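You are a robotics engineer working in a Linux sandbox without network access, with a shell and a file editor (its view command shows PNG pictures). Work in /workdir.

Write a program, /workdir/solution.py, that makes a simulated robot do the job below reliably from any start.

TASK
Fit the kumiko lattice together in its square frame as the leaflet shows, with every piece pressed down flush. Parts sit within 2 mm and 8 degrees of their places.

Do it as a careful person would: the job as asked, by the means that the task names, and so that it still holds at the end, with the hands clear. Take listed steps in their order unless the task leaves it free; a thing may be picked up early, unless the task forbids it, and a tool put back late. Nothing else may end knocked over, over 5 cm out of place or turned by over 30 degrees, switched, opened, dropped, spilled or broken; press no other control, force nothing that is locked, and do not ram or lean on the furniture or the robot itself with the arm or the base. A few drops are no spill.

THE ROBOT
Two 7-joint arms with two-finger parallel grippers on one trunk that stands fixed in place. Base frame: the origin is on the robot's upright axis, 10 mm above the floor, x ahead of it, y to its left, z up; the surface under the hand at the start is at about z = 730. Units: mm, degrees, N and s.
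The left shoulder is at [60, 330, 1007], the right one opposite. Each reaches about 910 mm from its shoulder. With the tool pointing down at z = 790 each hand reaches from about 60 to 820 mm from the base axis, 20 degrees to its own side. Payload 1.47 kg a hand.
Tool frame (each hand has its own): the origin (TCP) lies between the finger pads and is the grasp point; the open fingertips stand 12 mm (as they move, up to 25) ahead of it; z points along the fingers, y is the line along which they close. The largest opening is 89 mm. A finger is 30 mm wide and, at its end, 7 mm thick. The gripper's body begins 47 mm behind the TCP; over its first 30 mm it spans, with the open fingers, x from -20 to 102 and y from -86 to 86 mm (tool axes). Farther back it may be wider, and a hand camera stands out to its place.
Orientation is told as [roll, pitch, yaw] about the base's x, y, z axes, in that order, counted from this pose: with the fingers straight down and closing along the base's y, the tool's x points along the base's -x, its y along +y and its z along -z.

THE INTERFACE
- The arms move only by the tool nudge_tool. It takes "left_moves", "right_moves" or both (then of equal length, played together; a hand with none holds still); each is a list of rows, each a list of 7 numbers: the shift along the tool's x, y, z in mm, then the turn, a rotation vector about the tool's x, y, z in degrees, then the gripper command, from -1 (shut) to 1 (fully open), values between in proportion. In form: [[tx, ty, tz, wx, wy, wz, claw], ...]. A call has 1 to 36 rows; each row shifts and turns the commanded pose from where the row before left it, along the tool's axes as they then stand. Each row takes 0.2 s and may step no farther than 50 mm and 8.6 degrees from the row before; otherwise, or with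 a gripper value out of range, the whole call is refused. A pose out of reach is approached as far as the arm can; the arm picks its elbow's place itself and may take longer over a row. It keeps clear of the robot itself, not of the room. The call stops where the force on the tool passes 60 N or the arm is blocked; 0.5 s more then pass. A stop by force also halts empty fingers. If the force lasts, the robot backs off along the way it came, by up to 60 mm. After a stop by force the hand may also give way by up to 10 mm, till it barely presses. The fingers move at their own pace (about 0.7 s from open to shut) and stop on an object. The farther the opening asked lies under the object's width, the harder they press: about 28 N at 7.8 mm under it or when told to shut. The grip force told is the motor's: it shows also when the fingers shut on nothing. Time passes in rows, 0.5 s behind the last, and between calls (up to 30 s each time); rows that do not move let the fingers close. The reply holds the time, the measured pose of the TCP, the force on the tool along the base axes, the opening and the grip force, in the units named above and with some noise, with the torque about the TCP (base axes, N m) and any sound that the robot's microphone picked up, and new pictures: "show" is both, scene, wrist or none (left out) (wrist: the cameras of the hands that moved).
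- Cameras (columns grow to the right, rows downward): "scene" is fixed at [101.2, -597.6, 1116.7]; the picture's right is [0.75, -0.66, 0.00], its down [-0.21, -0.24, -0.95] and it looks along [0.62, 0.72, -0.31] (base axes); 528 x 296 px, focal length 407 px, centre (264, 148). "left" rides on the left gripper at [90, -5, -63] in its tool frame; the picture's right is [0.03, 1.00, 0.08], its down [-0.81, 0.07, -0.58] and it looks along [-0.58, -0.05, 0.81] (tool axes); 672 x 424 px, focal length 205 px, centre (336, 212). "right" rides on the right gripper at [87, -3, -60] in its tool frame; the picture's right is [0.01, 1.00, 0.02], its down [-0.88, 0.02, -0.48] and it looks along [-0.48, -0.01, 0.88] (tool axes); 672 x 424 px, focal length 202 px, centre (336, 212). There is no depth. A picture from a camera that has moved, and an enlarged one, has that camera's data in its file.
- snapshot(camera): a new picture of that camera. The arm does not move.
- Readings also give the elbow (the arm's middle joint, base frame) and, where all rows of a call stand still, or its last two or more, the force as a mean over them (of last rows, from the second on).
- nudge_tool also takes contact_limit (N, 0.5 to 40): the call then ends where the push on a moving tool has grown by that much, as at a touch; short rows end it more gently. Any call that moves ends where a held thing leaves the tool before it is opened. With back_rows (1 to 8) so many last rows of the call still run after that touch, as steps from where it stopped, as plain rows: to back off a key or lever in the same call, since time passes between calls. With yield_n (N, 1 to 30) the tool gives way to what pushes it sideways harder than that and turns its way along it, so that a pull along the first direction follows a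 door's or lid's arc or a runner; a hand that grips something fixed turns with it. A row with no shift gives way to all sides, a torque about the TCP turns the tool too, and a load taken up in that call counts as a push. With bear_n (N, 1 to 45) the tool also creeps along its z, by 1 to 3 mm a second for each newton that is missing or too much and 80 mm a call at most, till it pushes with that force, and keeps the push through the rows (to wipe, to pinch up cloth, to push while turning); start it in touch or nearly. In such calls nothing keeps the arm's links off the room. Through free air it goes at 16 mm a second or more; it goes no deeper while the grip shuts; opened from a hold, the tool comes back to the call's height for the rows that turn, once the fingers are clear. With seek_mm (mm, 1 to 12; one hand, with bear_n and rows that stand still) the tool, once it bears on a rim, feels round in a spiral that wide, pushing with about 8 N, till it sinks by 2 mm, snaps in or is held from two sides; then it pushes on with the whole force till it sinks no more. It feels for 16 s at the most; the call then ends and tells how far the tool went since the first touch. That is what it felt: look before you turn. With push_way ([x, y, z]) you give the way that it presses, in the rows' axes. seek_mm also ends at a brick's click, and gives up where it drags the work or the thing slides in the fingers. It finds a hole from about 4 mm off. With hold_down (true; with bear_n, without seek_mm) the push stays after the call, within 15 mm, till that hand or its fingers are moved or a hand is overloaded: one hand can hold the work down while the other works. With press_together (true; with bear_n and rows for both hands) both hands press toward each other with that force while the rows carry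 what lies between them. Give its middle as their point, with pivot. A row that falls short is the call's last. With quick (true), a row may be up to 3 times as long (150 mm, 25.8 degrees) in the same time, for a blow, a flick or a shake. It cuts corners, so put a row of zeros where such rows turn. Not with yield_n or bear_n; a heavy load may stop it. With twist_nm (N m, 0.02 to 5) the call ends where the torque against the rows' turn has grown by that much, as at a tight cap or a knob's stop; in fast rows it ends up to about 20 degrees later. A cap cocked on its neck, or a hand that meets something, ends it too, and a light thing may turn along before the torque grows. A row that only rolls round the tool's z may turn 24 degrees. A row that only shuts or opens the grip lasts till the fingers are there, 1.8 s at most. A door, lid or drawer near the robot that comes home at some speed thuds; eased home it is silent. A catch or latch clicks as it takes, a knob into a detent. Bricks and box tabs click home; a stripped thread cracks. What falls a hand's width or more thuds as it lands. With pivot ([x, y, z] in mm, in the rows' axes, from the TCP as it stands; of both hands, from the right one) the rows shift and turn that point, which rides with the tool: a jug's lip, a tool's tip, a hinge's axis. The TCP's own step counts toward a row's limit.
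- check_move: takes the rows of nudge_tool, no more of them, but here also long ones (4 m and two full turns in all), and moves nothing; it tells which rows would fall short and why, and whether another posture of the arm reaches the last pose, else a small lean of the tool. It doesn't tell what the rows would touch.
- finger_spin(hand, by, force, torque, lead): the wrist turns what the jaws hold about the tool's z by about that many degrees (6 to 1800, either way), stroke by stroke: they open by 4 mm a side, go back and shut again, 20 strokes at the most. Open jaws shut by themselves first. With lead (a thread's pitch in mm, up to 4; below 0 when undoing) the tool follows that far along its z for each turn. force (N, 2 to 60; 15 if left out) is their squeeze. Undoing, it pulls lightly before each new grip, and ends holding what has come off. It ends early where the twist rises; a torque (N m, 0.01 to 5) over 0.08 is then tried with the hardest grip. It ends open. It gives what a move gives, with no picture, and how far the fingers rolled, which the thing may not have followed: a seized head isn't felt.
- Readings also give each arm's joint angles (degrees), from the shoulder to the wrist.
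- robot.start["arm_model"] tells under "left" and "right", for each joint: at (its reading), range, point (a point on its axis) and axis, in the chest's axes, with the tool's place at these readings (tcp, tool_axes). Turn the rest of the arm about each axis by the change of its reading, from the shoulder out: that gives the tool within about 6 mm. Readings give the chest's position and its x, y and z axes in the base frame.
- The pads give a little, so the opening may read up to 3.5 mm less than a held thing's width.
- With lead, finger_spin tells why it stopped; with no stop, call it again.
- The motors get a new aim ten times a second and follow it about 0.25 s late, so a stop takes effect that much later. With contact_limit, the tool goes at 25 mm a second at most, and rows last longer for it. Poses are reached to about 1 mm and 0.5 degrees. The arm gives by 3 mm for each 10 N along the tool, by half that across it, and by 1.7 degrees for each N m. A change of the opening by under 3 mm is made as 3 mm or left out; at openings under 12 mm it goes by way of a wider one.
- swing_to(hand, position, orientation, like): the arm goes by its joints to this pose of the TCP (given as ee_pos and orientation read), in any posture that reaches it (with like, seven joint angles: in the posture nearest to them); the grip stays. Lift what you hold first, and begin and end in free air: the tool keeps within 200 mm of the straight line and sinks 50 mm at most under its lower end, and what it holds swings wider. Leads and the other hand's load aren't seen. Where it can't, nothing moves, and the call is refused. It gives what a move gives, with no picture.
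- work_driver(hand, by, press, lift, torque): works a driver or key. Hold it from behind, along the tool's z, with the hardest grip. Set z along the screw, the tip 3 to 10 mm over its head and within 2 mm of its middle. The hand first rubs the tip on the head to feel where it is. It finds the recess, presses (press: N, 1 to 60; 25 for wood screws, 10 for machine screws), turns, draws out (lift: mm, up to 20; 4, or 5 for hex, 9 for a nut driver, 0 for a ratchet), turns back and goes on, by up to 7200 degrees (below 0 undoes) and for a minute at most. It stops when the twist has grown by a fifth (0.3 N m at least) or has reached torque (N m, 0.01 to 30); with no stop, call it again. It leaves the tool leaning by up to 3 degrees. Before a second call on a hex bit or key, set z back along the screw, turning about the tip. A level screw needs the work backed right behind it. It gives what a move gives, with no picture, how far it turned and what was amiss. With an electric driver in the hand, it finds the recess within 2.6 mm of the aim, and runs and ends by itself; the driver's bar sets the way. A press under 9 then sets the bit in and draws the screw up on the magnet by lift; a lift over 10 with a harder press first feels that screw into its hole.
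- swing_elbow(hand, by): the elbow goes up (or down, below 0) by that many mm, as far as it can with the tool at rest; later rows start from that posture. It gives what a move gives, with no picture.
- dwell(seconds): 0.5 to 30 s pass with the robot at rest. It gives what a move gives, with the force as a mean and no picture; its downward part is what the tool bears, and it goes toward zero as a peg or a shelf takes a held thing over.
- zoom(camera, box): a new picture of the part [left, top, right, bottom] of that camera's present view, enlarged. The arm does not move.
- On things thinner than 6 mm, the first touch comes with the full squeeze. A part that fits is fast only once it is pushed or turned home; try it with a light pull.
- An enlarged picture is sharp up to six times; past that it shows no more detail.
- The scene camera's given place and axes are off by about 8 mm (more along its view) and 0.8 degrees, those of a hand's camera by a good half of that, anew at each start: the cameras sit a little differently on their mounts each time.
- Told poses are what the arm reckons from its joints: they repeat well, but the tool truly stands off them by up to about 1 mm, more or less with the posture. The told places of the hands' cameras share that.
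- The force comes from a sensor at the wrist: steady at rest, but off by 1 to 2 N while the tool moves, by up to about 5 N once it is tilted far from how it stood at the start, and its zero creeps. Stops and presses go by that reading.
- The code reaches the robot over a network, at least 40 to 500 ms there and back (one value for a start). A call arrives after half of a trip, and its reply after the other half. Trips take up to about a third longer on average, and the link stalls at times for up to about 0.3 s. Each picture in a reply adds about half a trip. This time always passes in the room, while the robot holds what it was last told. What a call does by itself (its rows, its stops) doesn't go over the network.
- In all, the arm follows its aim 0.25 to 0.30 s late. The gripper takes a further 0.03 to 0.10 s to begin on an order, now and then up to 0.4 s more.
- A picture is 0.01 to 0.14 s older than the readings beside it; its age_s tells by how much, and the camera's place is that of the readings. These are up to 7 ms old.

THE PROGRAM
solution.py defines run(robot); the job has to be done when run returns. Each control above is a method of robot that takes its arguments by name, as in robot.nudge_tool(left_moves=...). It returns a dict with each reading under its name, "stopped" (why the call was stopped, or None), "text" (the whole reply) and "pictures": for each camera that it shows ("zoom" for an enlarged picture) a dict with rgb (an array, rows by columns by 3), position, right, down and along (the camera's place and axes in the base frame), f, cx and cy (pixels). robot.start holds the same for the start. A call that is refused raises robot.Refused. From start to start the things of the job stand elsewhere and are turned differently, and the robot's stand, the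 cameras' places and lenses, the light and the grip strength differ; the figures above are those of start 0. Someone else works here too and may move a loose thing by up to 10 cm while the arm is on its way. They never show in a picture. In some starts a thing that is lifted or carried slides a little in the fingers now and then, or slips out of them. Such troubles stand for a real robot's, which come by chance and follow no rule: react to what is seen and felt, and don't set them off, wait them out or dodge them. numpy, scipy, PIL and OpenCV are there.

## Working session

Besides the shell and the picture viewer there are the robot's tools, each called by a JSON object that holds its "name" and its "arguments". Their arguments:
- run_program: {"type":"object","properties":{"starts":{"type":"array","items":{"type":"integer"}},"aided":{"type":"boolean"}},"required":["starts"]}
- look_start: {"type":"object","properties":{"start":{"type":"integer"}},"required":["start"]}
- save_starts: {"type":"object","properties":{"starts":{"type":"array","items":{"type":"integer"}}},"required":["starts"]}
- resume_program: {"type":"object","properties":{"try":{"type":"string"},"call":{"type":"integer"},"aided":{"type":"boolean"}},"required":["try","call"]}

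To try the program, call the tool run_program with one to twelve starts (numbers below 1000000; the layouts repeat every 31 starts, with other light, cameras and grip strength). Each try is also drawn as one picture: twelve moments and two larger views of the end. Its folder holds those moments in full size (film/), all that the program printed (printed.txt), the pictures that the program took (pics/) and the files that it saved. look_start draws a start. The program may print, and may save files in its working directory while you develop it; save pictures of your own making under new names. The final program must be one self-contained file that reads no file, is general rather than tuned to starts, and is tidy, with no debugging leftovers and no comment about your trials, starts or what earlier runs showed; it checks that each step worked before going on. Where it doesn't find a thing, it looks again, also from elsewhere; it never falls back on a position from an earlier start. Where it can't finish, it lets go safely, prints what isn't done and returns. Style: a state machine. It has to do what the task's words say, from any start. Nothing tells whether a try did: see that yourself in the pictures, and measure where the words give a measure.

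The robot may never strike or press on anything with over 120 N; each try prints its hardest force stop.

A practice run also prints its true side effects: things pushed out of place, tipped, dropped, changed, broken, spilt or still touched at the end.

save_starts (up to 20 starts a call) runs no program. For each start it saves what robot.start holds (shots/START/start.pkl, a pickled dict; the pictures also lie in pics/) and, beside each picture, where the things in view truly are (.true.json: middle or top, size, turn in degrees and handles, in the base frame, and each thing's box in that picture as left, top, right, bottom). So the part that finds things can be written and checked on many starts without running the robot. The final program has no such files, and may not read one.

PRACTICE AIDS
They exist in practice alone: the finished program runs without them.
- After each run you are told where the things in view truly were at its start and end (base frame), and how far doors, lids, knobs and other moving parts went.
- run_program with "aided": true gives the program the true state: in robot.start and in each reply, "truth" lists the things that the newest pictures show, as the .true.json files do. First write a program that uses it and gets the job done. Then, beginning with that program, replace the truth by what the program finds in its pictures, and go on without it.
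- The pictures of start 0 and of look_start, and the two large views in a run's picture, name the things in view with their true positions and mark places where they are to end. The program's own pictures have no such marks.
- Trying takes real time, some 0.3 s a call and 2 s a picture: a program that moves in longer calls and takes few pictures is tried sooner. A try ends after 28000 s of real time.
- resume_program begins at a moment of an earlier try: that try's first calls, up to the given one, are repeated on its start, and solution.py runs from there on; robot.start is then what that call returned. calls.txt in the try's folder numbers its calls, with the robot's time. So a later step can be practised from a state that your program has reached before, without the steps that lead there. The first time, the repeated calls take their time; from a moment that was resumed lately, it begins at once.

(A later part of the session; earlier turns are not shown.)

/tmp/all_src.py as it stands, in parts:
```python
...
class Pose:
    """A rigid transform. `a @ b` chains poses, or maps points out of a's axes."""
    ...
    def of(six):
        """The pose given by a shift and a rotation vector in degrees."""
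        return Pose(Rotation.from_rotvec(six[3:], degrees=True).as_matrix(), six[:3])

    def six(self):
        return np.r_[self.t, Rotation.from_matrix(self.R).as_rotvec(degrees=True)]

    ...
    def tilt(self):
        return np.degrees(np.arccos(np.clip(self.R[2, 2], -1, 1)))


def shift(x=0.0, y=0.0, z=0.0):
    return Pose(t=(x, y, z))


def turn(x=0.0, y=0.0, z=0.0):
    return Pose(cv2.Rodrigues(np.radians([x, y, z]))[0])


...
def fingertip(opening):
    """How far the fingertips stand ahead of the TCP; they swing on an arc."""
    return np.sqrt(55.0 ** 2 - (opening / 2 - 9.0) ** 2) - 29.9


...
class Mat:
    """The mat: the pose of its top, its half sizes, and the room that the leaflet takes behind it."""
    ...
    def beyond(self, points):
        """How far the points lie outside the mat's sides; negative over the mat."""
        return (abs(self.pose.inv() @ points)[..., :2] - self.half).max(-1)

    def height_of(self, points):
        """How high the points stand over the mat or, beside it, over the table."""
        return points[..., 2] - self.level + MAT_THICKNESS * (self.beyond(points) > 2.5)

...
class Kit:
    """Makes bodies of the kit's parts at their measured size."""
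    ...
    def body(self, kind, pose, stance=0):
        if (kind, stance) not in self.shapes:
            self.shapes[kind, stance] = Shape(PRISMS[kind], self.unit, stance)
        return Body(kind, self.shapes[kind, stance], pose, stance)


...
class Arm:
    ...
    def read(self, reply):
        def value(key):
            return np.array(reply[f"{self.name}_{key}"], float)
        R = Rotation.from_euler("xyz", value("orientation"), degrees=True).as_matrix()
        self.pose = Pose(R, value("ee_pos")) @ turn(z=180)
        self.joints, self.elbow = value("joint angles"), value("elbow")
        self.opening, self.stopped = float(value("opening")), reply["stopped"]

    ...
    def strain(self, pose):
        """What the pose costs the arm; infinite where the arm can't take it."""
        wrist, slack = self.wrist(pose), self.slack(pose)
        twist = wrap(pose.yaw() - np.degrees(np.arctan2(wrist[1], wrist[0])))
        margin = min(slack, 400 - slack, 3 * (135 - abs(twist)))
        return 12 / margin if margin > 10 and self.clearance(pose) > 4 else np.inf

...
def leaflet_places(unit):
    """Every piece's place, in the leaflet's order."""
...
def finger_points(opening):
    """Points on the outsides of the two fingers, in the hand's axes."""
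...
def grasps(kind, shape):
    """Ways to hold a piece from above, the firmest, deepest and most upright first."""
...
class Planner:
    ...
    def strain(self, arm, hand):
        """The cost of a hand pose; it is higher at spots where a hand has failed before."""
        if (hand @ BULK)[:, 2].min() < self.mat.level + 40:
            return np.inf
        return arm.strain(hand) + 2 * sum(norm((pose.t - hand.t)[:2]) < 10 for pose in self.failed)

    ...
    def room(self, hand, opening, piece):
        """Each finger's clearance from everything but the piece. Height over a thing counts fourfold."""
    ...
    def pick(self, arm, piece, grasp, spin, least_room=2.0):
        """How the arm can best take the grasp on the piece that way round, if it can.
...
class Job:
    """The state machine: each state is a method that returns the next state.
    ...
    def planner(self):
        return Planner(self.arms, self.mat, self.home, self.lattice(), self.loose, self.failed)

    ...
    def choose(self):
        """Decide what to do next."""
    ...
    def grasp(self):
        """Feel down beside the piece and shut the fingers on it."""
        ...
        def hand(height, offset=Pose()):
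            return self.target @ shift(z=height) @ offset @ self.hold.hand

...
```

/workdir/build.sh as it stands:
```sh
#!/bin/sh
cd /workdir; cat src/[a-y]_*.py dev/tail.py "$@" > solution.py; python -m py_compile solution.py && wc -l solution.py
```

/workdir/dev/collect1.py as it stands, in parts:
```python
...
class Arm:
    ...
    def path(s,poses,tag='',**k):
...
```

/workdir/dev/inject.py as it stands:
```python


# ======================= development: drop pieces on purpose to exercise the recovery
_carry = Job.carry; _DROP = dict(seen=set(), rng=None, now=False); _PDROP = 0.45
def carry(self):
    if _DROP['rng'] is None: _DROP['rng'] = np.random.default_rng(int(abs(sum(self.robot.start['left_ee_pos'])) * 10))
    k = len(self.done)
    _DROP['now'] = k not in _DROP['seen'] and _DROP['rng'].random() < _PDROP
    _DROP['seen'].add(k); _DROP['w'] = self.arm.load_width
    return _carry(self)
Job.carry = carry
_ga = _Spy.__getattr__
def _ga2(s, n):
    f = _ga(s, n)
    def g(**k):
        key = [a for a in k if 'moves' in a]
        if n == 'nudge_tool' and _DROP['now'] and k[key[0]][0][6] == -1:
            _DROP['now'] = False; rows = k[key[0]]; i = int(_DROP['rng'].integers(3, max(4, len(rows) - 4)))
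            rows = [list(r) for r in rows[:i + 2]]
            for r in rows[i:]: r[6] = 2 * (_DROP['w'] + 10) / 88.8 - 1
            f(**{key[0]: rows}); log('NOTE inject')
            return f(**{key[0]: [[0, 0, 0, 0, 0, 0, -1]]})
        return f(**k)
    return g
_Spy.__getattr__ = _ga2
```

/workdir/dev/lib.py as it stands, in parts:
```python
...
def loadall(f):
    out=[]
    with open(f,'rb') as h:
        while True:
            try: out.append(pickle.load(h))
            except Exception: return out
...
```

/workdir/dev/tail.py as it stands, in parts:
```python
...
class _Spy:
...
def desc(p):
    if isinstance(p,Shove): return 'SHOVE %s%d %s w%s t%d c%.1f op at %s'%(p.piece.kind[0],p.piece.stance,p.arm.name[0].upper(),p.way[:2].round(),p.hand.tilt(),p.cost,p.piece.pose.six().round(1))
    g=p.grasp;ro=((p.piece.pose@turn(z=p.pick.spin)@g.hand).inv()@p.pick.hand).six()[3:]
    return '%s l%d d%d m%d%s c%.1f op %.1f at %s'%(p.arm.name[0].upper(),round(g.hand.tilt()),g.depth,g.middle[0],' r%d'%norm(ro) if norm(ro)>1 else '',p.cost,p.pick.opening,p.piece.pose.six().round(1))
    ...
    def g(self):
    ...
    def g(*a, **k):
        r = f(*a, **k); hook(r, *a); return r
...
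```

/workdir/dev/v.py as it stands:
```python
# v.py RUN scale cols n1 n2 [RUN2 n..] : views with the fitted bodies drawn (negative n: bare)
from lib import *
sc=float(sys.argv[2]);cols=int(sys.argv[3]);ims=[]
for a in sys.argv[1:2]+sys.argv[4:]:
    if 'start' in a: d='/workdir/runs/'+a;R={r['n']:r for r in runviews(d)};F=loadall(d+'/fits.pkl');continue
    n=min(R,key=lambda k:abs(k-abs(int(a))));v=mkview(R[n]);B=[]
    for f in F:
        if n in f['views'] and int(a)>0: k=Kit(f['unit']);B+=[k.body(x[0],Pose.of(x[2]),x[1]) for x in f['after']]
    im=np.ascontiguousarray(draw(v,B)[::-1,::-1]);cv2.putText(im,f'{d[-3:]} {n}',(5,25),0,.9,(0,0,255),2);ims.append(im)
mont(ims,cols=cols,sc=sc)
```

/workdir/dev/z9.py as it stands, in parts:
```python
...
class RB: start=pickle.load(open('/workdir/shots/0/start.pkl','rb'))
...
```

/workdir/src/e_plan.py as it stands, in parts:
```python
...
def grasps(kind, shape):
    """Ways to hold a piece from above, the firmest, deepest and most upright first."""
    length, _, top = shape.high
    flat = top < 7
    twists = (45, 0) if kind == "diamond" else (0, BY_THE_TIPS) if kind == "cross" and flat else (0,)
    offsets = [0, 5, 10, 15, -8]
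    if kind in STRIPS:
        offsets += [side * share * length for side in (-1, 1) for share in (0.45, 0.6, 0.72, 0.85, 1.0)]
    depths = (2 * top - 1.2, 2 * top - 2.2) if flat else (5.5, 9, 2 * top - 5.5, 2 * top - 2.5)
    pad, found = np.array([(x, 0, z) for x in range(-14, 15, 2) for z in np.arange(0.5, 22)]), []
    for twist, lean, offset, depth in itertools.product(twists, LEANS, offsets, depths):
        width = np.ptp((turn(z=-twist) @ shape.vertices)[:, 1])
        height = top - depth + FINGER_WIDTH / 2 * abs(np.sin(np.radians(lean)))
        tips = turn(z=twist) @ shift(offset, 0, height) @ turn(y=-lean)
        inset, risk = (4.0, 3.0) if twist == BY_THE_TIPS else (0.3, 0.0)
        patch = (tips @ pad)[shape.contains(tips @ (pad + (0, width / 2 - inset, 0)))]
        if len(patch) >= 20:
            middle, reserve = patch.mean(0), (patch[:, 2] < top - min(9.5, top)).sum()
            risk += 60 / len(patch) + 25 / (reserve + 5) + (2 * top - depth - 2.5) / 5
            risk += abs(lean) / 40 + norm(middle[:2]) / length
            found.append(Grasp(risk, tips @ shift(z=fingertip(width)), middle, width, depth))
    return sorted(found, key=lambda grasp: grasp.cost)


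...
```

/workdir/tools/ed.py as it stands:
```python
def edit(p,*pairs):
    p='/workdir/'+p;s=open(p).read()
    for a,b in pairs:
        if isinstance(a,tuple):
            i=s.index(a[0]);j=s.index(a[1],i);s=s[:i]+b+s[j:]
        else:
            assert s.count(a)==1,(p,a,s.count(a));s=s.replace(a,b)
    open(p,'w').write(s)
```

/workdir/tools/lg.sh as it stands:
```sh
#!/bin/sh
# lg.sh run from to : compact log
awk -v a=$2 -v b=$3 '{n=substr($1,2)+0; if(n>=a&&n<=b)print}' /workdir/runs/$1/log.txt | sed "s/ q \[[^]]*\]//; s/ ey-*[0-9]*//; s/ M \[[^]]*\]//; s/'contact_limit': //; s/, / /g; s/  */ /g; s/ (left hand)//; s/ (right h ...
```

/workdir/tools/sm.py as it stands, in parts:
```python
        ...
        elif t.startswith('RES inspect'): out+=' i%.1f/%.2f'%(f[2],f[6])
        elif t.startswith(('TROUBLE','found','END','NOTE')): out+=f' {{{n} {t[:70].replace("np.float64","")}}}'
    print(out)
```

```bash
cd /workdir; tools/lg.sh 023_start253 0 24 | grep -v "fit " | cut -c1-140 | sed -n '1,8p;22,40p'; cd dev; cat >> z9.py <<'EOF'
pickle.dump((kit.unit,fr.pose.six(),mat.pose.six(),mat.half,nd,[(b.kind,b.pose.six(),b.stance) for b in L]),open('/tmp/z9.pkl','wb'))
J=Job(RB);J.kit,J.frame,J.mat,J.loose,J.home,J.surveyed=kit,fr,mat,L,fr.pose.t,True;J.arms=arms
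A=leaflet_places(kit.unit);J.done,J.todo=A[:nd],A[nd:]
print([(b.kind,b.stance) for b in L]);print(J.choose(),desc(J.plan),J.plan.target.six())
EOF
python z9.py 023_start253 23 7 021_start253 | tail -4
```

```text
[0] cal 221.5985849112421 [670.43 -7.58 763.33 0. 0. 0.8 ]
[0] STATE recover None
[1] . l swing 0 t 867.6 [410.6 349.2 999.9] [-0.2 -0.1 179.8] F [-0.8 -0.9 -0.1] op 88.8 g 0.0 
[2] . r 10 {8.0} t 870.3 [581.7 77.7 844.2] [-0.1 14.9 135.8] F [0.4 -0.1 -0.6] op 88.8 g 0.0 
[3] . r 13 t 873.5 [520.5 -220.7 979.0] [-0.2 0.1 180.0] F [0.3 0.1 -0.1] op 88.8 g 0.1 
[4] . r swing 0 t 875.7 [409.7 -349.5 999.9] [-0.1 -0.1 179.9] F [0.3 -0.2 -0.2] op 88.8 g 0.1 
[5] . r swing 0 t 876.5 [410.1 -349.4 1000.0] [-0.1 -0.1 179.9] F [0.4 -0.4 -0.1] op 88.8 g 0.1 
[5] STATE choose None
[23] STATE approach None
[23] plan L l0 d5 m0 c6.0 op 86.3 at [515.3 12.1 738.3 0. 0. 85.1]
[24] . l 13 t 932.2 [508.5 13.5 774.6] [-0.2 0.0 175.2] F [-1.0 -0.9 0.1] op 88.8 g 0.0 
None
('L l0 d5 m0 c6.0 op 86.3 at [515.3  12.1 738.3   0.    0.   85.1]', array([-0.  , -1.  ,  0.42]))
[('ring', 0), ('diamond', 0), ('diamond', 0), ('diamond', 0), ('cross', 90), ('diamond', 0), ('cross', 180), ('cross', 180), ('cross', 180), ('cross', 180)]
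<bound method Job.begin of <lib.Job object at 0x7fabe1e47b60>> L l0 d5 m0 c6.0 op 86.3 at [515.3  12.1 738.3   0.    0.   85.1] [451.11 -31.67 738.25   0.     0.   174.5 ]
```

```bash
cd /workdir; tools/lg.sh 023_start253 24 30 | cut -c1-140 | head -12; cd dev; python v.py 023_start253 1 1 25
```

```text
[24] . l 13 t 932.2 [508.5 13.5 774.6] [-0.2 0.0 175.2] F [-1.0 -0.9 0.1] op 88.8 g 0.0 
[25] fit refit cross 1 moved [ 0.17 -0.52 0.34 -0.01 0. 0.12] sup 0.49
[25] fit refit cross 1 moved [-0.13 0.53 0.36 0.01 0.02 0.12] sup 0.45
[25] fit refit cross 1 moved [ 0.14 -0.7 0.56 -0.34 -0.03 0.08] sup 0.49
[25] fit refit cross 1 moved [-0.04 0.7 0.57 0.41 0.36 -0.16] sup 0.46
[25] RES seen 0.49
[25] STATE choose None
[25] TROUBLE there is no way to take a piece for the near right lower cross piece
[25] STATE recover None
[26] . l 10 {8.0} t 936.1 [508.4 13.4 805.0] [-0.2 0.0 175.2] F [-0.6 -1.1 -0.1] op 88.8 g 0.0 
[27] . l 12 t 939.1 [519.6 219.8 980.3] [-0.2 0.3 179.9] F [-0.9 -1.1 0.1] op 88.8 g 0.0 
[28] . l swing 0 t 941.4 [410.4 350.0 1000.2] [-0.3 -0.1 179.9] F [-0.9 -1.1 -0.1] op 88.8 g 0.0 
```

View /workdir/view/a.png

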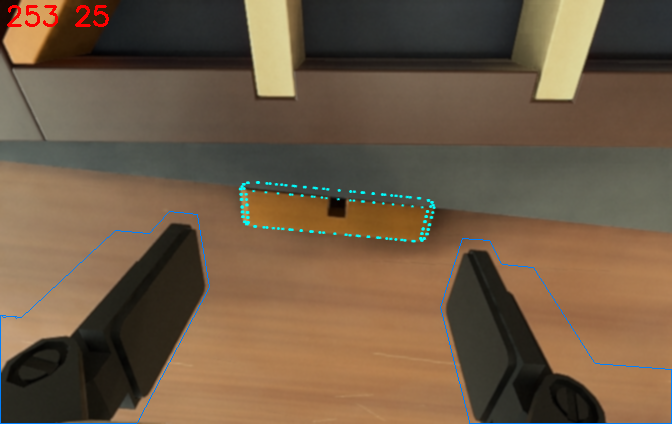

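```bash
cd /workdir/dev; cat > z10.py <<'EOF'
from y1 import *
for u in (1.03,1.075,1.12,1.2):
    b=Kit(u).body('cross',Pose(),90)
    print(u,[(round(g.cost,1),round(g.hand.tilt()),round((g.hand@shift(z=-fingertip(g.width))).t[1]),round(g.depth,1)) for g in grasps('cross',b.shape) if g.width>50 and g.hand.tilt()<1].__repr__().replace('np.float64',''))
EOF
python z10.py
```

```text
1.03 [((5.2), 0, 0, (5.1)), ((5.4), 0, 5, (5.1)), ((5.5), 0, -8, (5.1)), ((5.8), 0, 10, (5.1)), ((6.4), 0, 0, (4.1)), ((6.7), 0, 5, (4.1)), ((6.8), 0, -8, (4.1)), ((7.2), 0, 10, (4.1)), ((7.8), 0, 15, (5.1))]
1.075 [((5.2), 0, 0, (5.4)), ((5.4), 0, 5, (5.4)), ((5.5), 0, -8, (5.4)), ((5.8), 0, 10, (5.4)), ((6.4), 0, 0, (4.4)), ((6.7), 0, 5, (4.4)), ((6.8), 0, -8, (4.4)), ((7.2), 0, 10, (4.4)), ((7.8), 0, 15, (5.4))]
1.12 [((4.9), 0, 0, (5.6)), ((5.2), 0, 5, (5.6)), ((5.2), 0, -8, (5.6)), ((5.5), 0, 10, (5.6)), ((6.1), 0, 0, (4.6)), ((6.4), 0, 5, (4.6)), ((6.4), 0, -8, (4.6)), ((6.8), 0, 10, (4.6)), ((7.3), 0, 15, (5.6)), ((8.8), 0, 15, (4.6))]
1.2 [((4.7), 0, 5, (6.1)), ((4.9), 0, 0, (6.1)), ((5.2), 0, -8, (6.1)), ((5.5), 0, 10, (6.1)), ((5.8), 0, 5, (5.1)), ((6.1), 0, 0, (5.1)), ((6.4), 0, -8, (5.1)), ((6.5), 0, 15, (6.1)), ((6.8), 0, 10, (5.1)), ((8.0), 0, 15, (5.1))]
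```

```bash
cd /workdir/dev; cat > z10.py <<'EOF'
from y1 import *
exec(open('tail.py').read().split('def desc')[1].split('_isat')[0].join(['def desc','']))
u,f,m,h,nd,L=pickle.load(open('/tmp/z9.pkl','rb'));kit=Kit(u);fr=kit.body('frame',Pose.of(f));mat=Mat(Pose.of(m),h);L=[kit.body(k,Pose.of(p),s) for k,p,s in L]
class RB: start=pickle.load(open('/workdir/shots/0/start.pkl','rb'))
J=Job(RB);J.kit,J.frame,J.mat,J.loose,J.home,J.surveyed=kit,fr,mat,L,fr.pose.t,True
A=leaflet_places(kit.unit);J.done,J.todo=A[:nd],A[nd:]
J.choose();p=J.plan;print(desc(p),p.grasp.hand.six())
F=[f for f in loadall('/workdir/runs/023_start253/fits.pkl') if f['n']==25];print([f['after'][0][2] for f in F])
p.piece.pose=Pose.of(F[0]['after'][0][2]);P=J.planner()
hand=p.piece.pose@turn(z=p.pick.spin)@p.grasp.hand;pts=hand@finger_points(p.grasp.width+2)
print(P.strain(p.arm,hand),mat.height_of(pts).min(),mat.beyond(pts).min(),P.room(hand,p.grasp.width,p.piece),P.pick(p.arm,p.piece,p.grasp,p.pick.spin))
EOF
python z10.py
```

```text
L l0 d5 m0 c6.0 op 86.3 at [515.3  12.1 738.3   0.    0.   85.1] [-0.   -8.   14.35  0.    0.   90.  ]
[array([515.83,  12.19, 738.61,   0.  ,  -0.  ,  85.21]), array([515.83,  12.16, 738.63,   0.02,   0.02, -94.79]), array([516.  ,  12.15, 738.83,  -0.24,  -0.27,  85.17]), array([515.99,  12.05, 738.84,   0.61,  -0.06, -95.07])]
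0.0681200642305804 -6.783173921647403 1.6785163198576356 [20. 20.] None
```

```bash
cd /workdir; python - <<'EOF'
import sys;sys.path.insert(0,'tools')
from ed import edit
edit('src/e_plan.py',('    offsets = [0, 5, 10, 15, -8]\n','    offsets = [0, 5, 10, 15, -8] + ([-11, -15] if flat else [])\n'))
EOF
./build.sh dev/resume.py
```

```text
1853 solution.py
```

{"name": "resume_program", "arguments": {"try": "021_start253", "call": 410}}

```text
start 253: the program ran to its end; ended at 1481 s after 328 calls; force stops 0; side effects: none; picture: runs/024_start253/film.png
truly, at the start (base frame, mm): lattice frame middle [670.0, -8.0, 758.0], turned -89.0 degrees; long bar middle [670.0, 134.0, 752.0], turned -1.0 degrees; long bar middle [677.0, 174.0, 752.0], turned 3.0 degrees; long bar middle [719.0, 197.0, 752.0], turned -175.0 degrees; long bar middle [690.0, 255.0, 752.0], turned -179.0 degrees; cross piece middle [720.0, -166.0, 752.0], turned -11.0 degrees; cross piece middle [717.0, -247.0, 752.0], turned -2.0 degrees; cross piece middle [772.0, -276.0, 752.0], turned -178.0 degrees; cross piece middle [799.0, -301.0, 752.0], turned 176.0 degrees; cross piece middle [609.0, -161.0, 752.0], turned 171.0 degrees; cross piece middle [599.0, -201.0, 752.0], turned 158.0 degrees; cross piece middle [621.0, -242.0, 752.0], turned 170.0 degrees; cross piece middle [587.0, -283.0, 752.0], turned -179.0 degrees; green diamond middle [546.0, 309.0, 751.0], turned 170.0 degrees; green diamond middle [663.0, -393.0, 752.0], turned -157.0 degrees; green diamond middle [755.0, 319.0, 752.0], turned -59.0 degrees
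truly, at the end (base frame, mm): lattice frame middle [670.0, -7.0, 758.0], turned -89.0 degrees; long bar middle [703.0, -7.0, 763.0], turned -89.0 degrees; long bar middle [638.0, -8.0, 763.0], turned -89.0 degrees; long bar middle [670.0, 25.0, 763.0], turned -179.0 degrees; long bar middle [670.0, -40.0, 763.0], turned -179.0 degrees; cross piece middle [734.0, 58.0, 763.0], turned 46.0 degrees; cross piece middle [735.0, -71.0, 763.0], turned -44.0 degrees; cross piece middle [606.0, -73.0, 763.0], turned -134.0 degrees; cross piece middle [604.0, 56.0, 763.0], turned 136.0 degrees; cross piece middle [734.0, 58.0, 763.0], turned 136.0 degrees; cross piece middle [604.0, 56.0, 763.0], turned -135.0 degrees; cross piece middle [606.0, -73.0, 763.0], turned 135.0 degrees; cross piece middle [735.0, -71.0, 763.0], turned -134.0 degrees; green diamond middle [606.0, -8.0, 763.0], turned -89.0 degrees; green diamond middle [735.0, -7.0, 763.0], turned -89.0 degrees; green diamond middle [670.0, -72.0, 763.0], turned -89.0 degrees
The lattice is complete.
```

```bash
cd /workdir; python tools/ev.py 024; sed -i 's/_PDROP = 0.45/_PDROP = 0.3/' dev/inject.py; ./build.sh dev/inject.py
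```

```text
253 [326] 1481s F11 v0.49 p-0.5..0.9 i0.61/1.2 found10 set_down@32 hand_over@43 set_down@54 found10 rev0.97 => The lattice is complete.
1863 solution.py
```

{"name": "run_program", "arguments": {"starts": [43,44,45,46,47,48]}}

```text
start 43: the program crashed; ended at 62 s after 24 calls; force stops 0; side effects: none; picture: runs/025_start43/film.png
truly, at the start (base frame, mm): lattice frame middle [707.0, -41.0, 757.0], turned -5.0 degrees; long bar middle [705.0, 122.0, 751.0], turned -173.0 degrees; long bar middle [675.0, 146.0, 751.0], turned 11.0 degrees; long bar middle [660.0, 187.0, 751.0], turned 3.0 degrees; long bar middle [661.0, 225.0, 751.0], turned 5.0 degrees; cross piece middle [748.0, -193.0, 751.0], turned -9.0 degrees; cross piece middle [770.0, -258.0, 751.0], turned 172.0 degrees; cross piece middle [758.0, -337.0, 751.0], turned -30.0 degrees; cross piece middle [879.0, -330.0, 751.0], turned -51.0 degrees; cross piece middle [653.0, -201.0, 751.0], turned 5.0 degrees; cross piece middle [636.0, -247.0, 751.0], turned -180.0 degrees; cross piece middle [673.0, -278.0, 751.0], turned -174.0 degrees; cross piece middle [665.0, -324.0, 751.0], turned 5.0 degrees; green diamond middle [462.0, 161.0, 742.0], turned 2.0 degrees; green diamond middle [659.0, -385.0, 751.0], turned 116.0 degrees; green diamond middle [699.0, 286.0, 751.0], turned 139.0 degrees
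truly, at the end (base frame, mm): lattice frame middle [707.0, -41.0, 757.0], turned -5.0 degrees; long bar middle [705.0, 122.0, 751.0], turned -173.0 degrees; long bar middle [675.0, 146.0, 751.0], turned 11.0 degrees; long bar middle [660.0, 187.0, 751.0], turned 3.0 degrees; long bar middle [661.0, 225.0, 751.0], turned 5.0 degrees; cross piece middle [748.0, -193.0, 751.0], turned -9.0 degrees; cross piece middle [770.0, -258.0, 751.0], turned 172.0 degrees; cross piece middle [758.0, -337.0, 751.0], turned -30.0 degrees; cross piece middle [879.0, -330.0, 751.0], turned -51.0 degrees; cross piece middle [653.0, -201.0, 751.0], turned 5.0 degrees; cross piece middle [636.0, -247.0, 751.0], turned -180.0 degrees; cross piece middle [673.0, -278.0, 751.0], turned -174.0 degrees; cross piece middle [665.0, -324.0, 751.0], turned 5.0 degrees; green diamond middle [462.0, 161.0, 742.0], turned 2.0 degrees; green diamond middle [659.0, -385.0, 751.0], turned 116.0 degrees; green diamond middle [699.0, 286.0, 751.0], turned 139.0 degrees
Traceback (most recent call last):
  File "solution.py", line 1837, in run
    try: _run(_Spy(robot))
         ~~~~^^^^^^^^^^^^^
  File "solution.py", line 1746, in run
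    Job(robot).run()
    ~~~~~~~~~~~~~~^^
  File "solution.py", line 1316, in run
    state = state()
  File "solution.py", line 1803, in g
    try: r = f(self)
             ~^^^^^^
  File "solution.py", line 1446, in calibrate
    misses = self.adopt_calibration()
  File "solution.py", line 1820, in g
    r = f(*a, **k); hook(r, *a); return r
  File "solution.py", line 1390, in adopt_calibration
    unit, pose, (self.arms[0].mount, self.arms[1].mount), misses = calibrate(self.sightings, top)
                                                                   ^^^^^^^^^
NameError: name 'calibrate' is not defined. Did you mean: 'self.calibrate'?

start 44: the program crashed; ended at 65 s after 24 calls; force stops 0; side effects: none; picture: runs/025_start44/film.png
truly, at the start (base frame, mm): lattice frame middle [709.0, -43.0, 754.0], turned -89.0 degrees; long bar middle [693.0, 86.0, 749.0], turned 1.0 degrees; long bar middle [705.0, 143.0, 749.0], turned -4.0 degrees; long bar middle [709.0, 165.0, 749.0], turned -5.0 degrees; long bar middle [726.0, 201.0, 749.0], turned 1.0 degrees; cross piece middle [744.0, -204.0, 749.0], turned -142.0 degrees; cross piece middle [766.0, -258.0, 749.0], turned 179.0 degrees; cross piece middle [735.0, -309.0, 749.0], turned -170.0 degrees; cross piece middle [786.0, -329.0, 749.0], turned 18.0 degrees; cross piece middle [640.0, -220.0, 749.0], turned -18.0 degrees; cross piece middle [631.0, -269.0, 749.0], turned 128.0 degrees; cross piece middle [610.0, -301.0, 749.0], turned -28.0 degrees; cross piece middle [607.0, -343.0, 749.0], turned -24.0 degrees; green diamond middle [555.0, 148.0, 749.0], turned -78.0 degrees; green diamond middle [678.0, 278.0, 749.0], turned -93.0 degrees; green diamond middle [635.0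, -404.0, 749.0], turned -113.0 degrees
truly, at the end (base frame, mm): lattice frame middle [709.0, -43.0, 754.0], turned -89.0 degrees; long bar middle [693.0, 86.0, 749.0], turned 1.0 degrees; long bar middle [705.0, 143.0, 749.0], turned -4.0 degrees; long bar middle [709.0, 165.0, 749.0], turned -5.0 degrees; long bar middle [726.0, 201.0, 749.0], turned 1.0 degrees; cross piece middle [744.0, -204.0, 749.0], turned -142.0 degrees; cross piece middle [766.0, -258.0, 749.0], turned 179.0 degrees; cross piece middle [735.0, -309.0, 749.0], turned -170.0 degrees; cross piece middle [786.0, -329.0, 749.0], turned 18.0 degrees; cross piece middle [640.0, -220.0, 749.0], turned -18.0 degrees; cross piece middle [631.0, -269.0, 749.0], turned 128.0 degrees; cross piece middle [610.0, -301.0, 749.0], turned -28.0 degrees; cross piece middle [607.0, -343.0, 749.0], turned -24.0 degrees; green diamond middle [555.0, 148.0, 749.0], turned -78.0 degrees; green diamond middle [678.0, 278.0, 749.0], turned -93.0 degrees; green diamond middle [635.0, -404.0, 749.0], turned -113.0 degrees
Traceback (most recent call last):
  File "solution.py", line 1837, in run
    try: _run(_Spy(robot))
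         ~~~~^^^^^^^^^^^^^
  File "solution.py", line 1746, in run
    Job(robot).run()
    ~~~~~~~~~~~~~~^^
  File "solution.py", line 1316, in run
    state = state()
  File "solution.py", line 1803, in g
    try: r = f(self)
             ~^^^^^^
  File "solution.py", line 1446, in calibrate
    misses = self.adopt_calibration()
  File "solution.py", line 1820, in g
    r = f(*a, **k); hook(r, *a); return r
  File "solution.py", line 1390, in adopt_calibration
    unit, pose, (self.arms[0].mount, self.arms[1].mount), misses = calibrate(self.sightings, top)
                                                                   ^^^^^^^^^
NameError: name 'calibrate' is not defined. Did you mean: 'self.calibrate'?

start 45: the program crashed; ended at 60 s after 23 calls; force stops 0; side effects: none; picture: runs/025_start45/film.png
truly, at the start (base frame, mm): lattice frame middle [705.0, -108.0, 759.0], turned -93.0 degrees; long bar middle [692.0, 28.0, 754.0], turned -9.0 degrees; long bar middle [715.0, 93.0, 754.0], turned -11.0 degrees; long bar middle [728.0, 127.0, 754.0], turned -180.0 degrees; long bar middle [729.0, 182.0, 754.0], turned 165.0 degrees; cross piece middle [729.0, -275.0, 754.0], turned 123.0 degrees; cross piece middle [678.0, -336.0, 754.0], turned 105.0 degrees; cross piece middle [810.0, -412.0, 754.0], turned 126.0 degrees; cross piece middle [766.0, -454.0, 754.0], turned 63.0 degrees; cross piece middle [632.0, -239.0, 754.0], turned 179.0 degrees; cross piece middle [629.0, -299.0, 754.0], turned -173.0 degrees; cross piece middle [614.0, -342.0, 754.0], turned -176.0 degrees; cross piece middle [606.0, -385.0, 754.0], turned 180.0 degrees; green diamond middle [575.0, 252.0, 754.0], turned 12.0 degrees; green diamond middle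 [695.0, 232.0, 754.0], turned -127.0 degrees; green diamond middle [628.0, -442.0, 754.0], turned 163.0 degrees
truly, at the end (base frame, mm): lattice frame middle [705.0, -108.0, 759.0], turned -93.0 degrees; long bar middle [692.0, 28.0, 754.0], turned -9.0 degrees; long bar middle [715.0, 93.0, 754.0], turned -11.0 degrees; long bar middle [728.0, 127.0, 754.0], turned -180.0 degrees; long bar middle [729.0, 182.0, 754.0], turned 165.0 degrees; cross piece middle [729.0, -275.0, 754.0], turned 123.0 degrees; cross piece middle [678.0, -336.0, 754.0], turned 105.0 degrees; cross piece middle [810.0, -412.0, 754.0], turned 126.0 degrees; cross piece middle [766.0, -454.0, 754.0], turned 63.0 degrees; cross piece middle [632.0, -239.0, 754.0], turned 179.0 degrees; cross piece middle [629.0, -299.0, 754.0], turned -173.0 degrees; cross piece middle [614.0, -342.0, 754.0], turned -176.0 degrees; cross piece middle [606.0, -385.0, 754.0], turned 180.0 degrees; green diamond middle [575.0, 252.0, 754.0], turned 12.0 degrees; green diamond middle [695.0, 232.0, 754.0], turned -127.0 degrees; green diamond middle [628.0, -442.0, 754.0], turned 163.0 degrees
Traceback (most recent call last):
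  File "solution.py", line 1837, in run
    try: _run(_Spy(robot))
         ~~~~^^^^^^^^^^^^^
  File "solution.py", line 1746, in run
    Job(robot).run()
    ~~~~~~~~~~~~~~^^
  File "solution.py", line 1316, in run
    state = state()
  File "solution.py", line 1803, in g
    try: r = f(self)
             ~^^^^^^
  File "solution.py", line 1446, in calibrate
    misses = self.adopt_calibration()
  File "solution.py", line 1820, in g
    r = f(*a, **k); hook(r, *a); return r
  File "solution.py", line 1390, in adopt_calibration
    unit, pose, (self.arms[0].mount, self.arms[1].mount), misses = calibrate(self.sightings, top)
                                                                   ^^^^^^^^^
NameError: name 'calibrate' is not defined. Did you mean: 'self.calibrate'?

start 46: the program crashed; ended at 65 s after 25 calls; force stops 0; side effects: none; picture: runs/025_start46/film.png
truly, at the start (base frame, mm): lattice frame middle [685.0, -45.0, 760.0], turned -87.0 degrees; long bar middle [669.0, 93.0, 755.0], turned 3.0 degrees; long bar middle [671.0, 137.0, 755.0], turned 1.0 degrees; long bar middle [661.0, 171.0, 755.0], turned 174.0 degrees; long bar middle [686.0, 205.0, 755.0], turned -2.0 degrees; cross piece middle [723.0, -193.0, 755.0], turned -3.0 degrees; cross piece middle [761.0, -260.0, 755.0], turned 170.0 degrees; cross piece middle [781.0, -374.0, 755.0], turned 123.0 degrees; cross piece middle [761.0, -308.0, 755.0], turned -168.0 degrees; cross piece middle [605.0, -211.0, 755.0], turned 158.0 degrees; cross piece middle [615.0, -248.0, 755.0], turned 13.0 degrees; cross piece middle [599.0, -286.0, 755.0], turned 28.0 degrees; cross piece middle [600.0, -324.0, 755.0], turned 33.0 degrees; green diamond middle [463.0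, 98.0, 746.0], turned -12.0 degrees; green diamond middle [643.0, 255.0, 755.0], turned 167.0 degrees; green diamond middle [718.0, 264.0, 755.0], turned 75.0 degrees
truly, at the end (base frame, mm): lattice frame middle [685.0, -45.0, 760.0], turned -87.0 degrees; long bar middle [669.0, 93.0, 755.0], turned 3.0 degrees; long bar middle [671.0, 137.0, 755.0], turned 1.0 degrees; long bar middle [661.0, 171.0, 755.0], turned 174.0 degrees; long bar middle [686.0, 205.0, 755.0], turned -2.0 degrees; cross piece middle [723.0, -193.0, 755.0], turned -3.0 degrees; cross piece middle [761.0, -260.0, 755.0], turned 170.0 degrees; cross piece middle [781.0, -374.0, 755.0], turned 123.0 degrees; cross piece middle [761.0, -308.0, 755.0], turned -168.0 degrees; cross piece middle [605.0, -211.0, 755.0], turned 158.0 degrees; cross piece middle [615.0, -248.0, 755.0], turned 13.0 degrees; cross piece middle [599.0, -286.0, 755.0], turned 28.0 degrees; cross piece middle [600.0, -324.0, 755.0], turned 33.0 degrees; green diamond middle [463.0, 98.0, 746.0], turned -12.0 degrees; green diamond middle [643.0, 255.0, 755.0], turned 167.0 degrees; green diamond middle [718.0, 264.0, 755.0], turned 75.0 degrees
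Traceback (most recent call last):
  File "solution.py", line 1837, in run
    try: _run(_Spy(robot))
         ~~~~^^^^^^^^^^^^^
  File "solution.py", line 1746, in run
    Job(robot).run()
    ~~~~~~~~~~~~~~^^
  File "solution.py", line 1316, in run
    state = state()
  File "solution.py", line 1803, in g
    try: r = f(self)
             ~^^^^^^
  File "solution.py", line 1446, in calibrate
    misses = self.adopt_calibration()
  File "solution.py", line 1820, in g
    r = f(*a, **k); hook(r, *a); return r
  File "solution.py", line 1390, in adopt_calibration
    unit, pose, (self.arms[0].mount, self.arms[1].mount), misses = calibrate(self.sightings, top)
                                                                   ^^^^^^^^^
NameError: name 'calibrate' is not defined. Did you mean: 'self.calibrate'?

start 47: the program crashed; ended at 66 s after 24 calls; force stops 0; side effects: none; picture: runs/025_start47/film.png
truly, at the start (base frame, mm): lattice frame middle [674.0, -71.0, 768.0], turned -94.0 degrees; long bar middle [683.0, 76.0, 762.0], turned -4.0 degrees; long bar middle [679.0, 111.0, 762.0], turned -3.0 degrees; long bar middle [688.0, 151.0, 762.0], turned -4.0 degrees; long bar middle [701.0, 195.0, 762.0], turned -10.0 degrees; cross piece middle [735.0, -218.0, 762.0], turned 3.0 degrees; cross piece middle [733.0, -258.0, 762.0], turned -12.0 degrees; cross piece middle [728.0, -289.0, 762.0], turned 161.0 degrees; cross piece middle [788.0, -367.0, 762.0], turned 110.0 degrees; cross piece middle [606.0, -214.0, 762.0], turned 177.0 degrees; cross piece middle [616.0, -243.0, 762.0], turned -167.0 degrees; cross piece middle [593.0, -313.0, 762.0], turned -9.0 degrees; cross piece middle [604.0, -346.0, 762.0], turned 162.0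 degrees; green diamond middle [538.0, 158.0, 762.0], turned 7.0 degrees; green diamond middle [627.0, 296.0, 760.0], turned -36.0 degrees; green diamond middle [726.0, 247.0, 762.0], turned -134.0 degrees
truly, at the end (base frame, mm): lattice frame middle [674.0, -71.0, 768.0], turned -94.0 degrees; long bar middle [683.0, 76.0, 762.0], turned -4.0 degrees; long bar middle [679.0, 111.0, 762.0], turned -3.0 degrees; long bar middle [688.0, 151.0, 762.0], turned -4.0 degrees; long bar middle [701.0, 195.0, 762.0], turned -10.0 degrees; cross piece middle [735.0, -218.0, 762.0], turned 3.0 degrees; cross piece middle [733.0, -258.0, 762.0], turned -12.0 degrees; cross piece middle [728.0, -289.0, 762.0], turned 161.0 degrees; cross piece middle [788.0, -367.0, 762.0], turned 110.0 degrees; cross piece middle [606.0, -214.0, 762.0], turned 177.0 degrees; cross piece middle [616.0, -243.0, 762.0], turned -167.0 degrees; cross piece middle [593.0, -313.0, 762.0], turned -9.0 degrees; cross piece middle [604.0, -346.0, 762.0], turned 162.0 degrees; green diamond middle [538.0, 158.0, 762.0], turned 7.0 degrees; green diamond middle [627.0, 296.0, 760.0], turned -36.0 degrees; green diamond middle [726.0, 247.0, 762.0], turned -134.0 degrees
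Traceback (most recent call last):
  File "solution.py", line 1837, in run
    try: _run(_Spy(robot))
         ~~~~^^^^^^^^^^^^^
  File "solution.py", line 1746, in run
    Job(robot).run()
    ~~~~~~~~~~~~~~^^
  File "solution.py", line 1316, in run
    state = state()
  File "solution.py", line 1803, in g
    try: r = f(self)
             ~^^^^^^
  File "solution.py", line 1446, in calibrate
    misses = self.adopt_calibration()
  File "solution.py", line 1820, in g
    r = f(*a, **k); hook(r, *a); return r
  File "solution.py", line 1390, in adopt_calibration
    unit, pose, (self.arms[0].mount, self.arms[1].mount), misses = calibrate(self.sightings, top)
                                                                   ^^^^^^^^^
NameError: name 'calibrate' is not defined. Did you mean: 'self.calibrate'?

start 48: the program crashed; ended at 67 s after 24 calls; force stops 0; side effects: none; picture: runs/025_start48/film.png
truly, at the start (base frame, mm): lattice frame middle [673.0, -39.0, 769.0], turned -93.0 degrees; long bar middle [702.0, 110.0, 763.0], turned -6.0 degrees; long bar middle [699.0, 137.0, 763.0], turned -7.0 degrees; long bar middle [710.0, 183.0, 763.0], turned -11.0 degrees; long bar middle [700.0, 228.0, 763.0], turned 170.0 degrees; cross piece middle [704.0, -190.0, 763.0], turned 7.0 degrees; cross piece middle [702.0, -237.0, 763.0], turned -11.0 degrees; cross piece middle [700.0, -271.0, 763.0], turned -26.0 degrees; cross piece middle [722.0, -348.0, 763.0], turned 55.0 degrees; cross piece middle [582.0, -188.0, 763.0], turned 134.0 degrees; cross piece middle [582.0, -234.0, 763.0], turned -2.0 degrees; cross piece middle [599.0, -266.0, 763.0], turned -10.0 degrees; cross piece middle [590.0, -310.0, 763.0], turned 0.0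 degrees; green diamond middle [543.0, 138.0, 763.0], turned -149.0 degrees; green diamond middle [664.0, 333.0, 760.0], turned -6.0 degrees; green diamond middle [724.0, 282.0, 763.0], turned 45.0 degrees
truly, at the end (base frame, mm): lattice frame middle [673.0, -39.0, 769.0], turned -93.0 degrees; long bar middle [702.0, 110.0, 763.0], turned -6.0 degrees; long bar middle [699.0, 137.0, 763.0], turned -7.0 degrees; long bar middle [710.0, 183.0, 763.0], turned -11.0 degrees; long bar middle [700.0, 228.0, 763.0], turned 170.0 degrees; cross piece middle [704.0, -190.0, 763.0], turned 7.0 degrees; cross piece middle [702.0, -237.0, 763.0], turned -11.0 degrees; cross piece middle [700.0, -271.0, 763.0], turned -26.0 degrees; cross piece middle [722.0, -348.0, 763.0], turned 55.0 degrees; cross piece middle [582.0, -188.0, 763.0], turned 134.0 degrees; cross piece middle [582.0, -234.0, 763.0], turned -2.0 degrees; cross piece middle [599.0, -266.0, 763.0], turned -10.0 degrees; cross piece middle [590.0, -310.0, 763.0], turned 0.0 degrees; green diamond middle [543.0, 138.0, 763.0], turned -149.0 degrees; green diamond middle [664.0, 333.0, 760.0], turned -6.0 degrees; green diamond middle [724.0, 282.0, 763.0], turned 45.0 degrees
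Traceback (most recent call last):
  File "solution.py", line 1837, in run
    try: _run(_Spy(robot))
         ~~~~^^^^^^^^^^^^^
  File "solution.py", line 1746, in run
    Job(robot).run()
    ~~~~~~~~~~~~~~^^
  File "solution.py", line 1316, in run
    state = state()
  File "solution.py", line 1803, in g
    try: r = f(self)
             ~^^^^^^
  File "solution.py", line 1446, in calibrate
    misses = self.adopt_calibration()
  File "solution.py", line 1820, in g
    r = f(*a, **k); hook(r, *a); return r
  File "solution.py", line 1390, in adopt_calibration
    unit, pose, (self.arms[0].mount, self.arms[1].mount), misses = calibrate(self.sightings, top)
                                                                   ^^^^^^^^^
NameError: name 'calibrate' is not defined. Did you mean: 'self.calibrate'?
```

```bash
cd /workdir; sed -i 's/misses = calibrate(self.sightings/misses = solve_calibration(self.sightings/' src/f_job.py; cat > tools/lint.py <<'EOF'
# undefined globals, self-attributes that are never set, long lines
import sys,dis,builtins,re,glob
s=''.join(open(f).read() for f in sorted(glob.glob('/workdir/src/[a-y]_*.py')));c=compile(s,'s','exec');G={};exec(c,G)
def walk(c):
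    yield c
    for k in c.co_consts:
        if hasattr(k,'co_code'): yield from walk(k)
bad={i.argval for k in walk(c) for i in dis.get_instructions(k) if i.opname=='LOAD_GLOBAL' and i.argval not in G and not hasattr(builtins,i.argval)}
stored={i.argval for k in walk(c) for i in dis.get_instructions(k) if i.opname in('STORE_ATTR','STORE_NAME')}
bad|={a for a in re.findall(r'(?:self|arm|mat|planner|giver|taker)\.(\w+)',s) if a not in stored}
bad|={l[:50] for l in s.split('\n') if len(l)>120}
print('LINT',bad or 'ok')
EOF
echo 'python tools/lint.py' >> build.sh; ./build.sh dev/inject.py
```

```text
1863 solution.py
LINT ok
```

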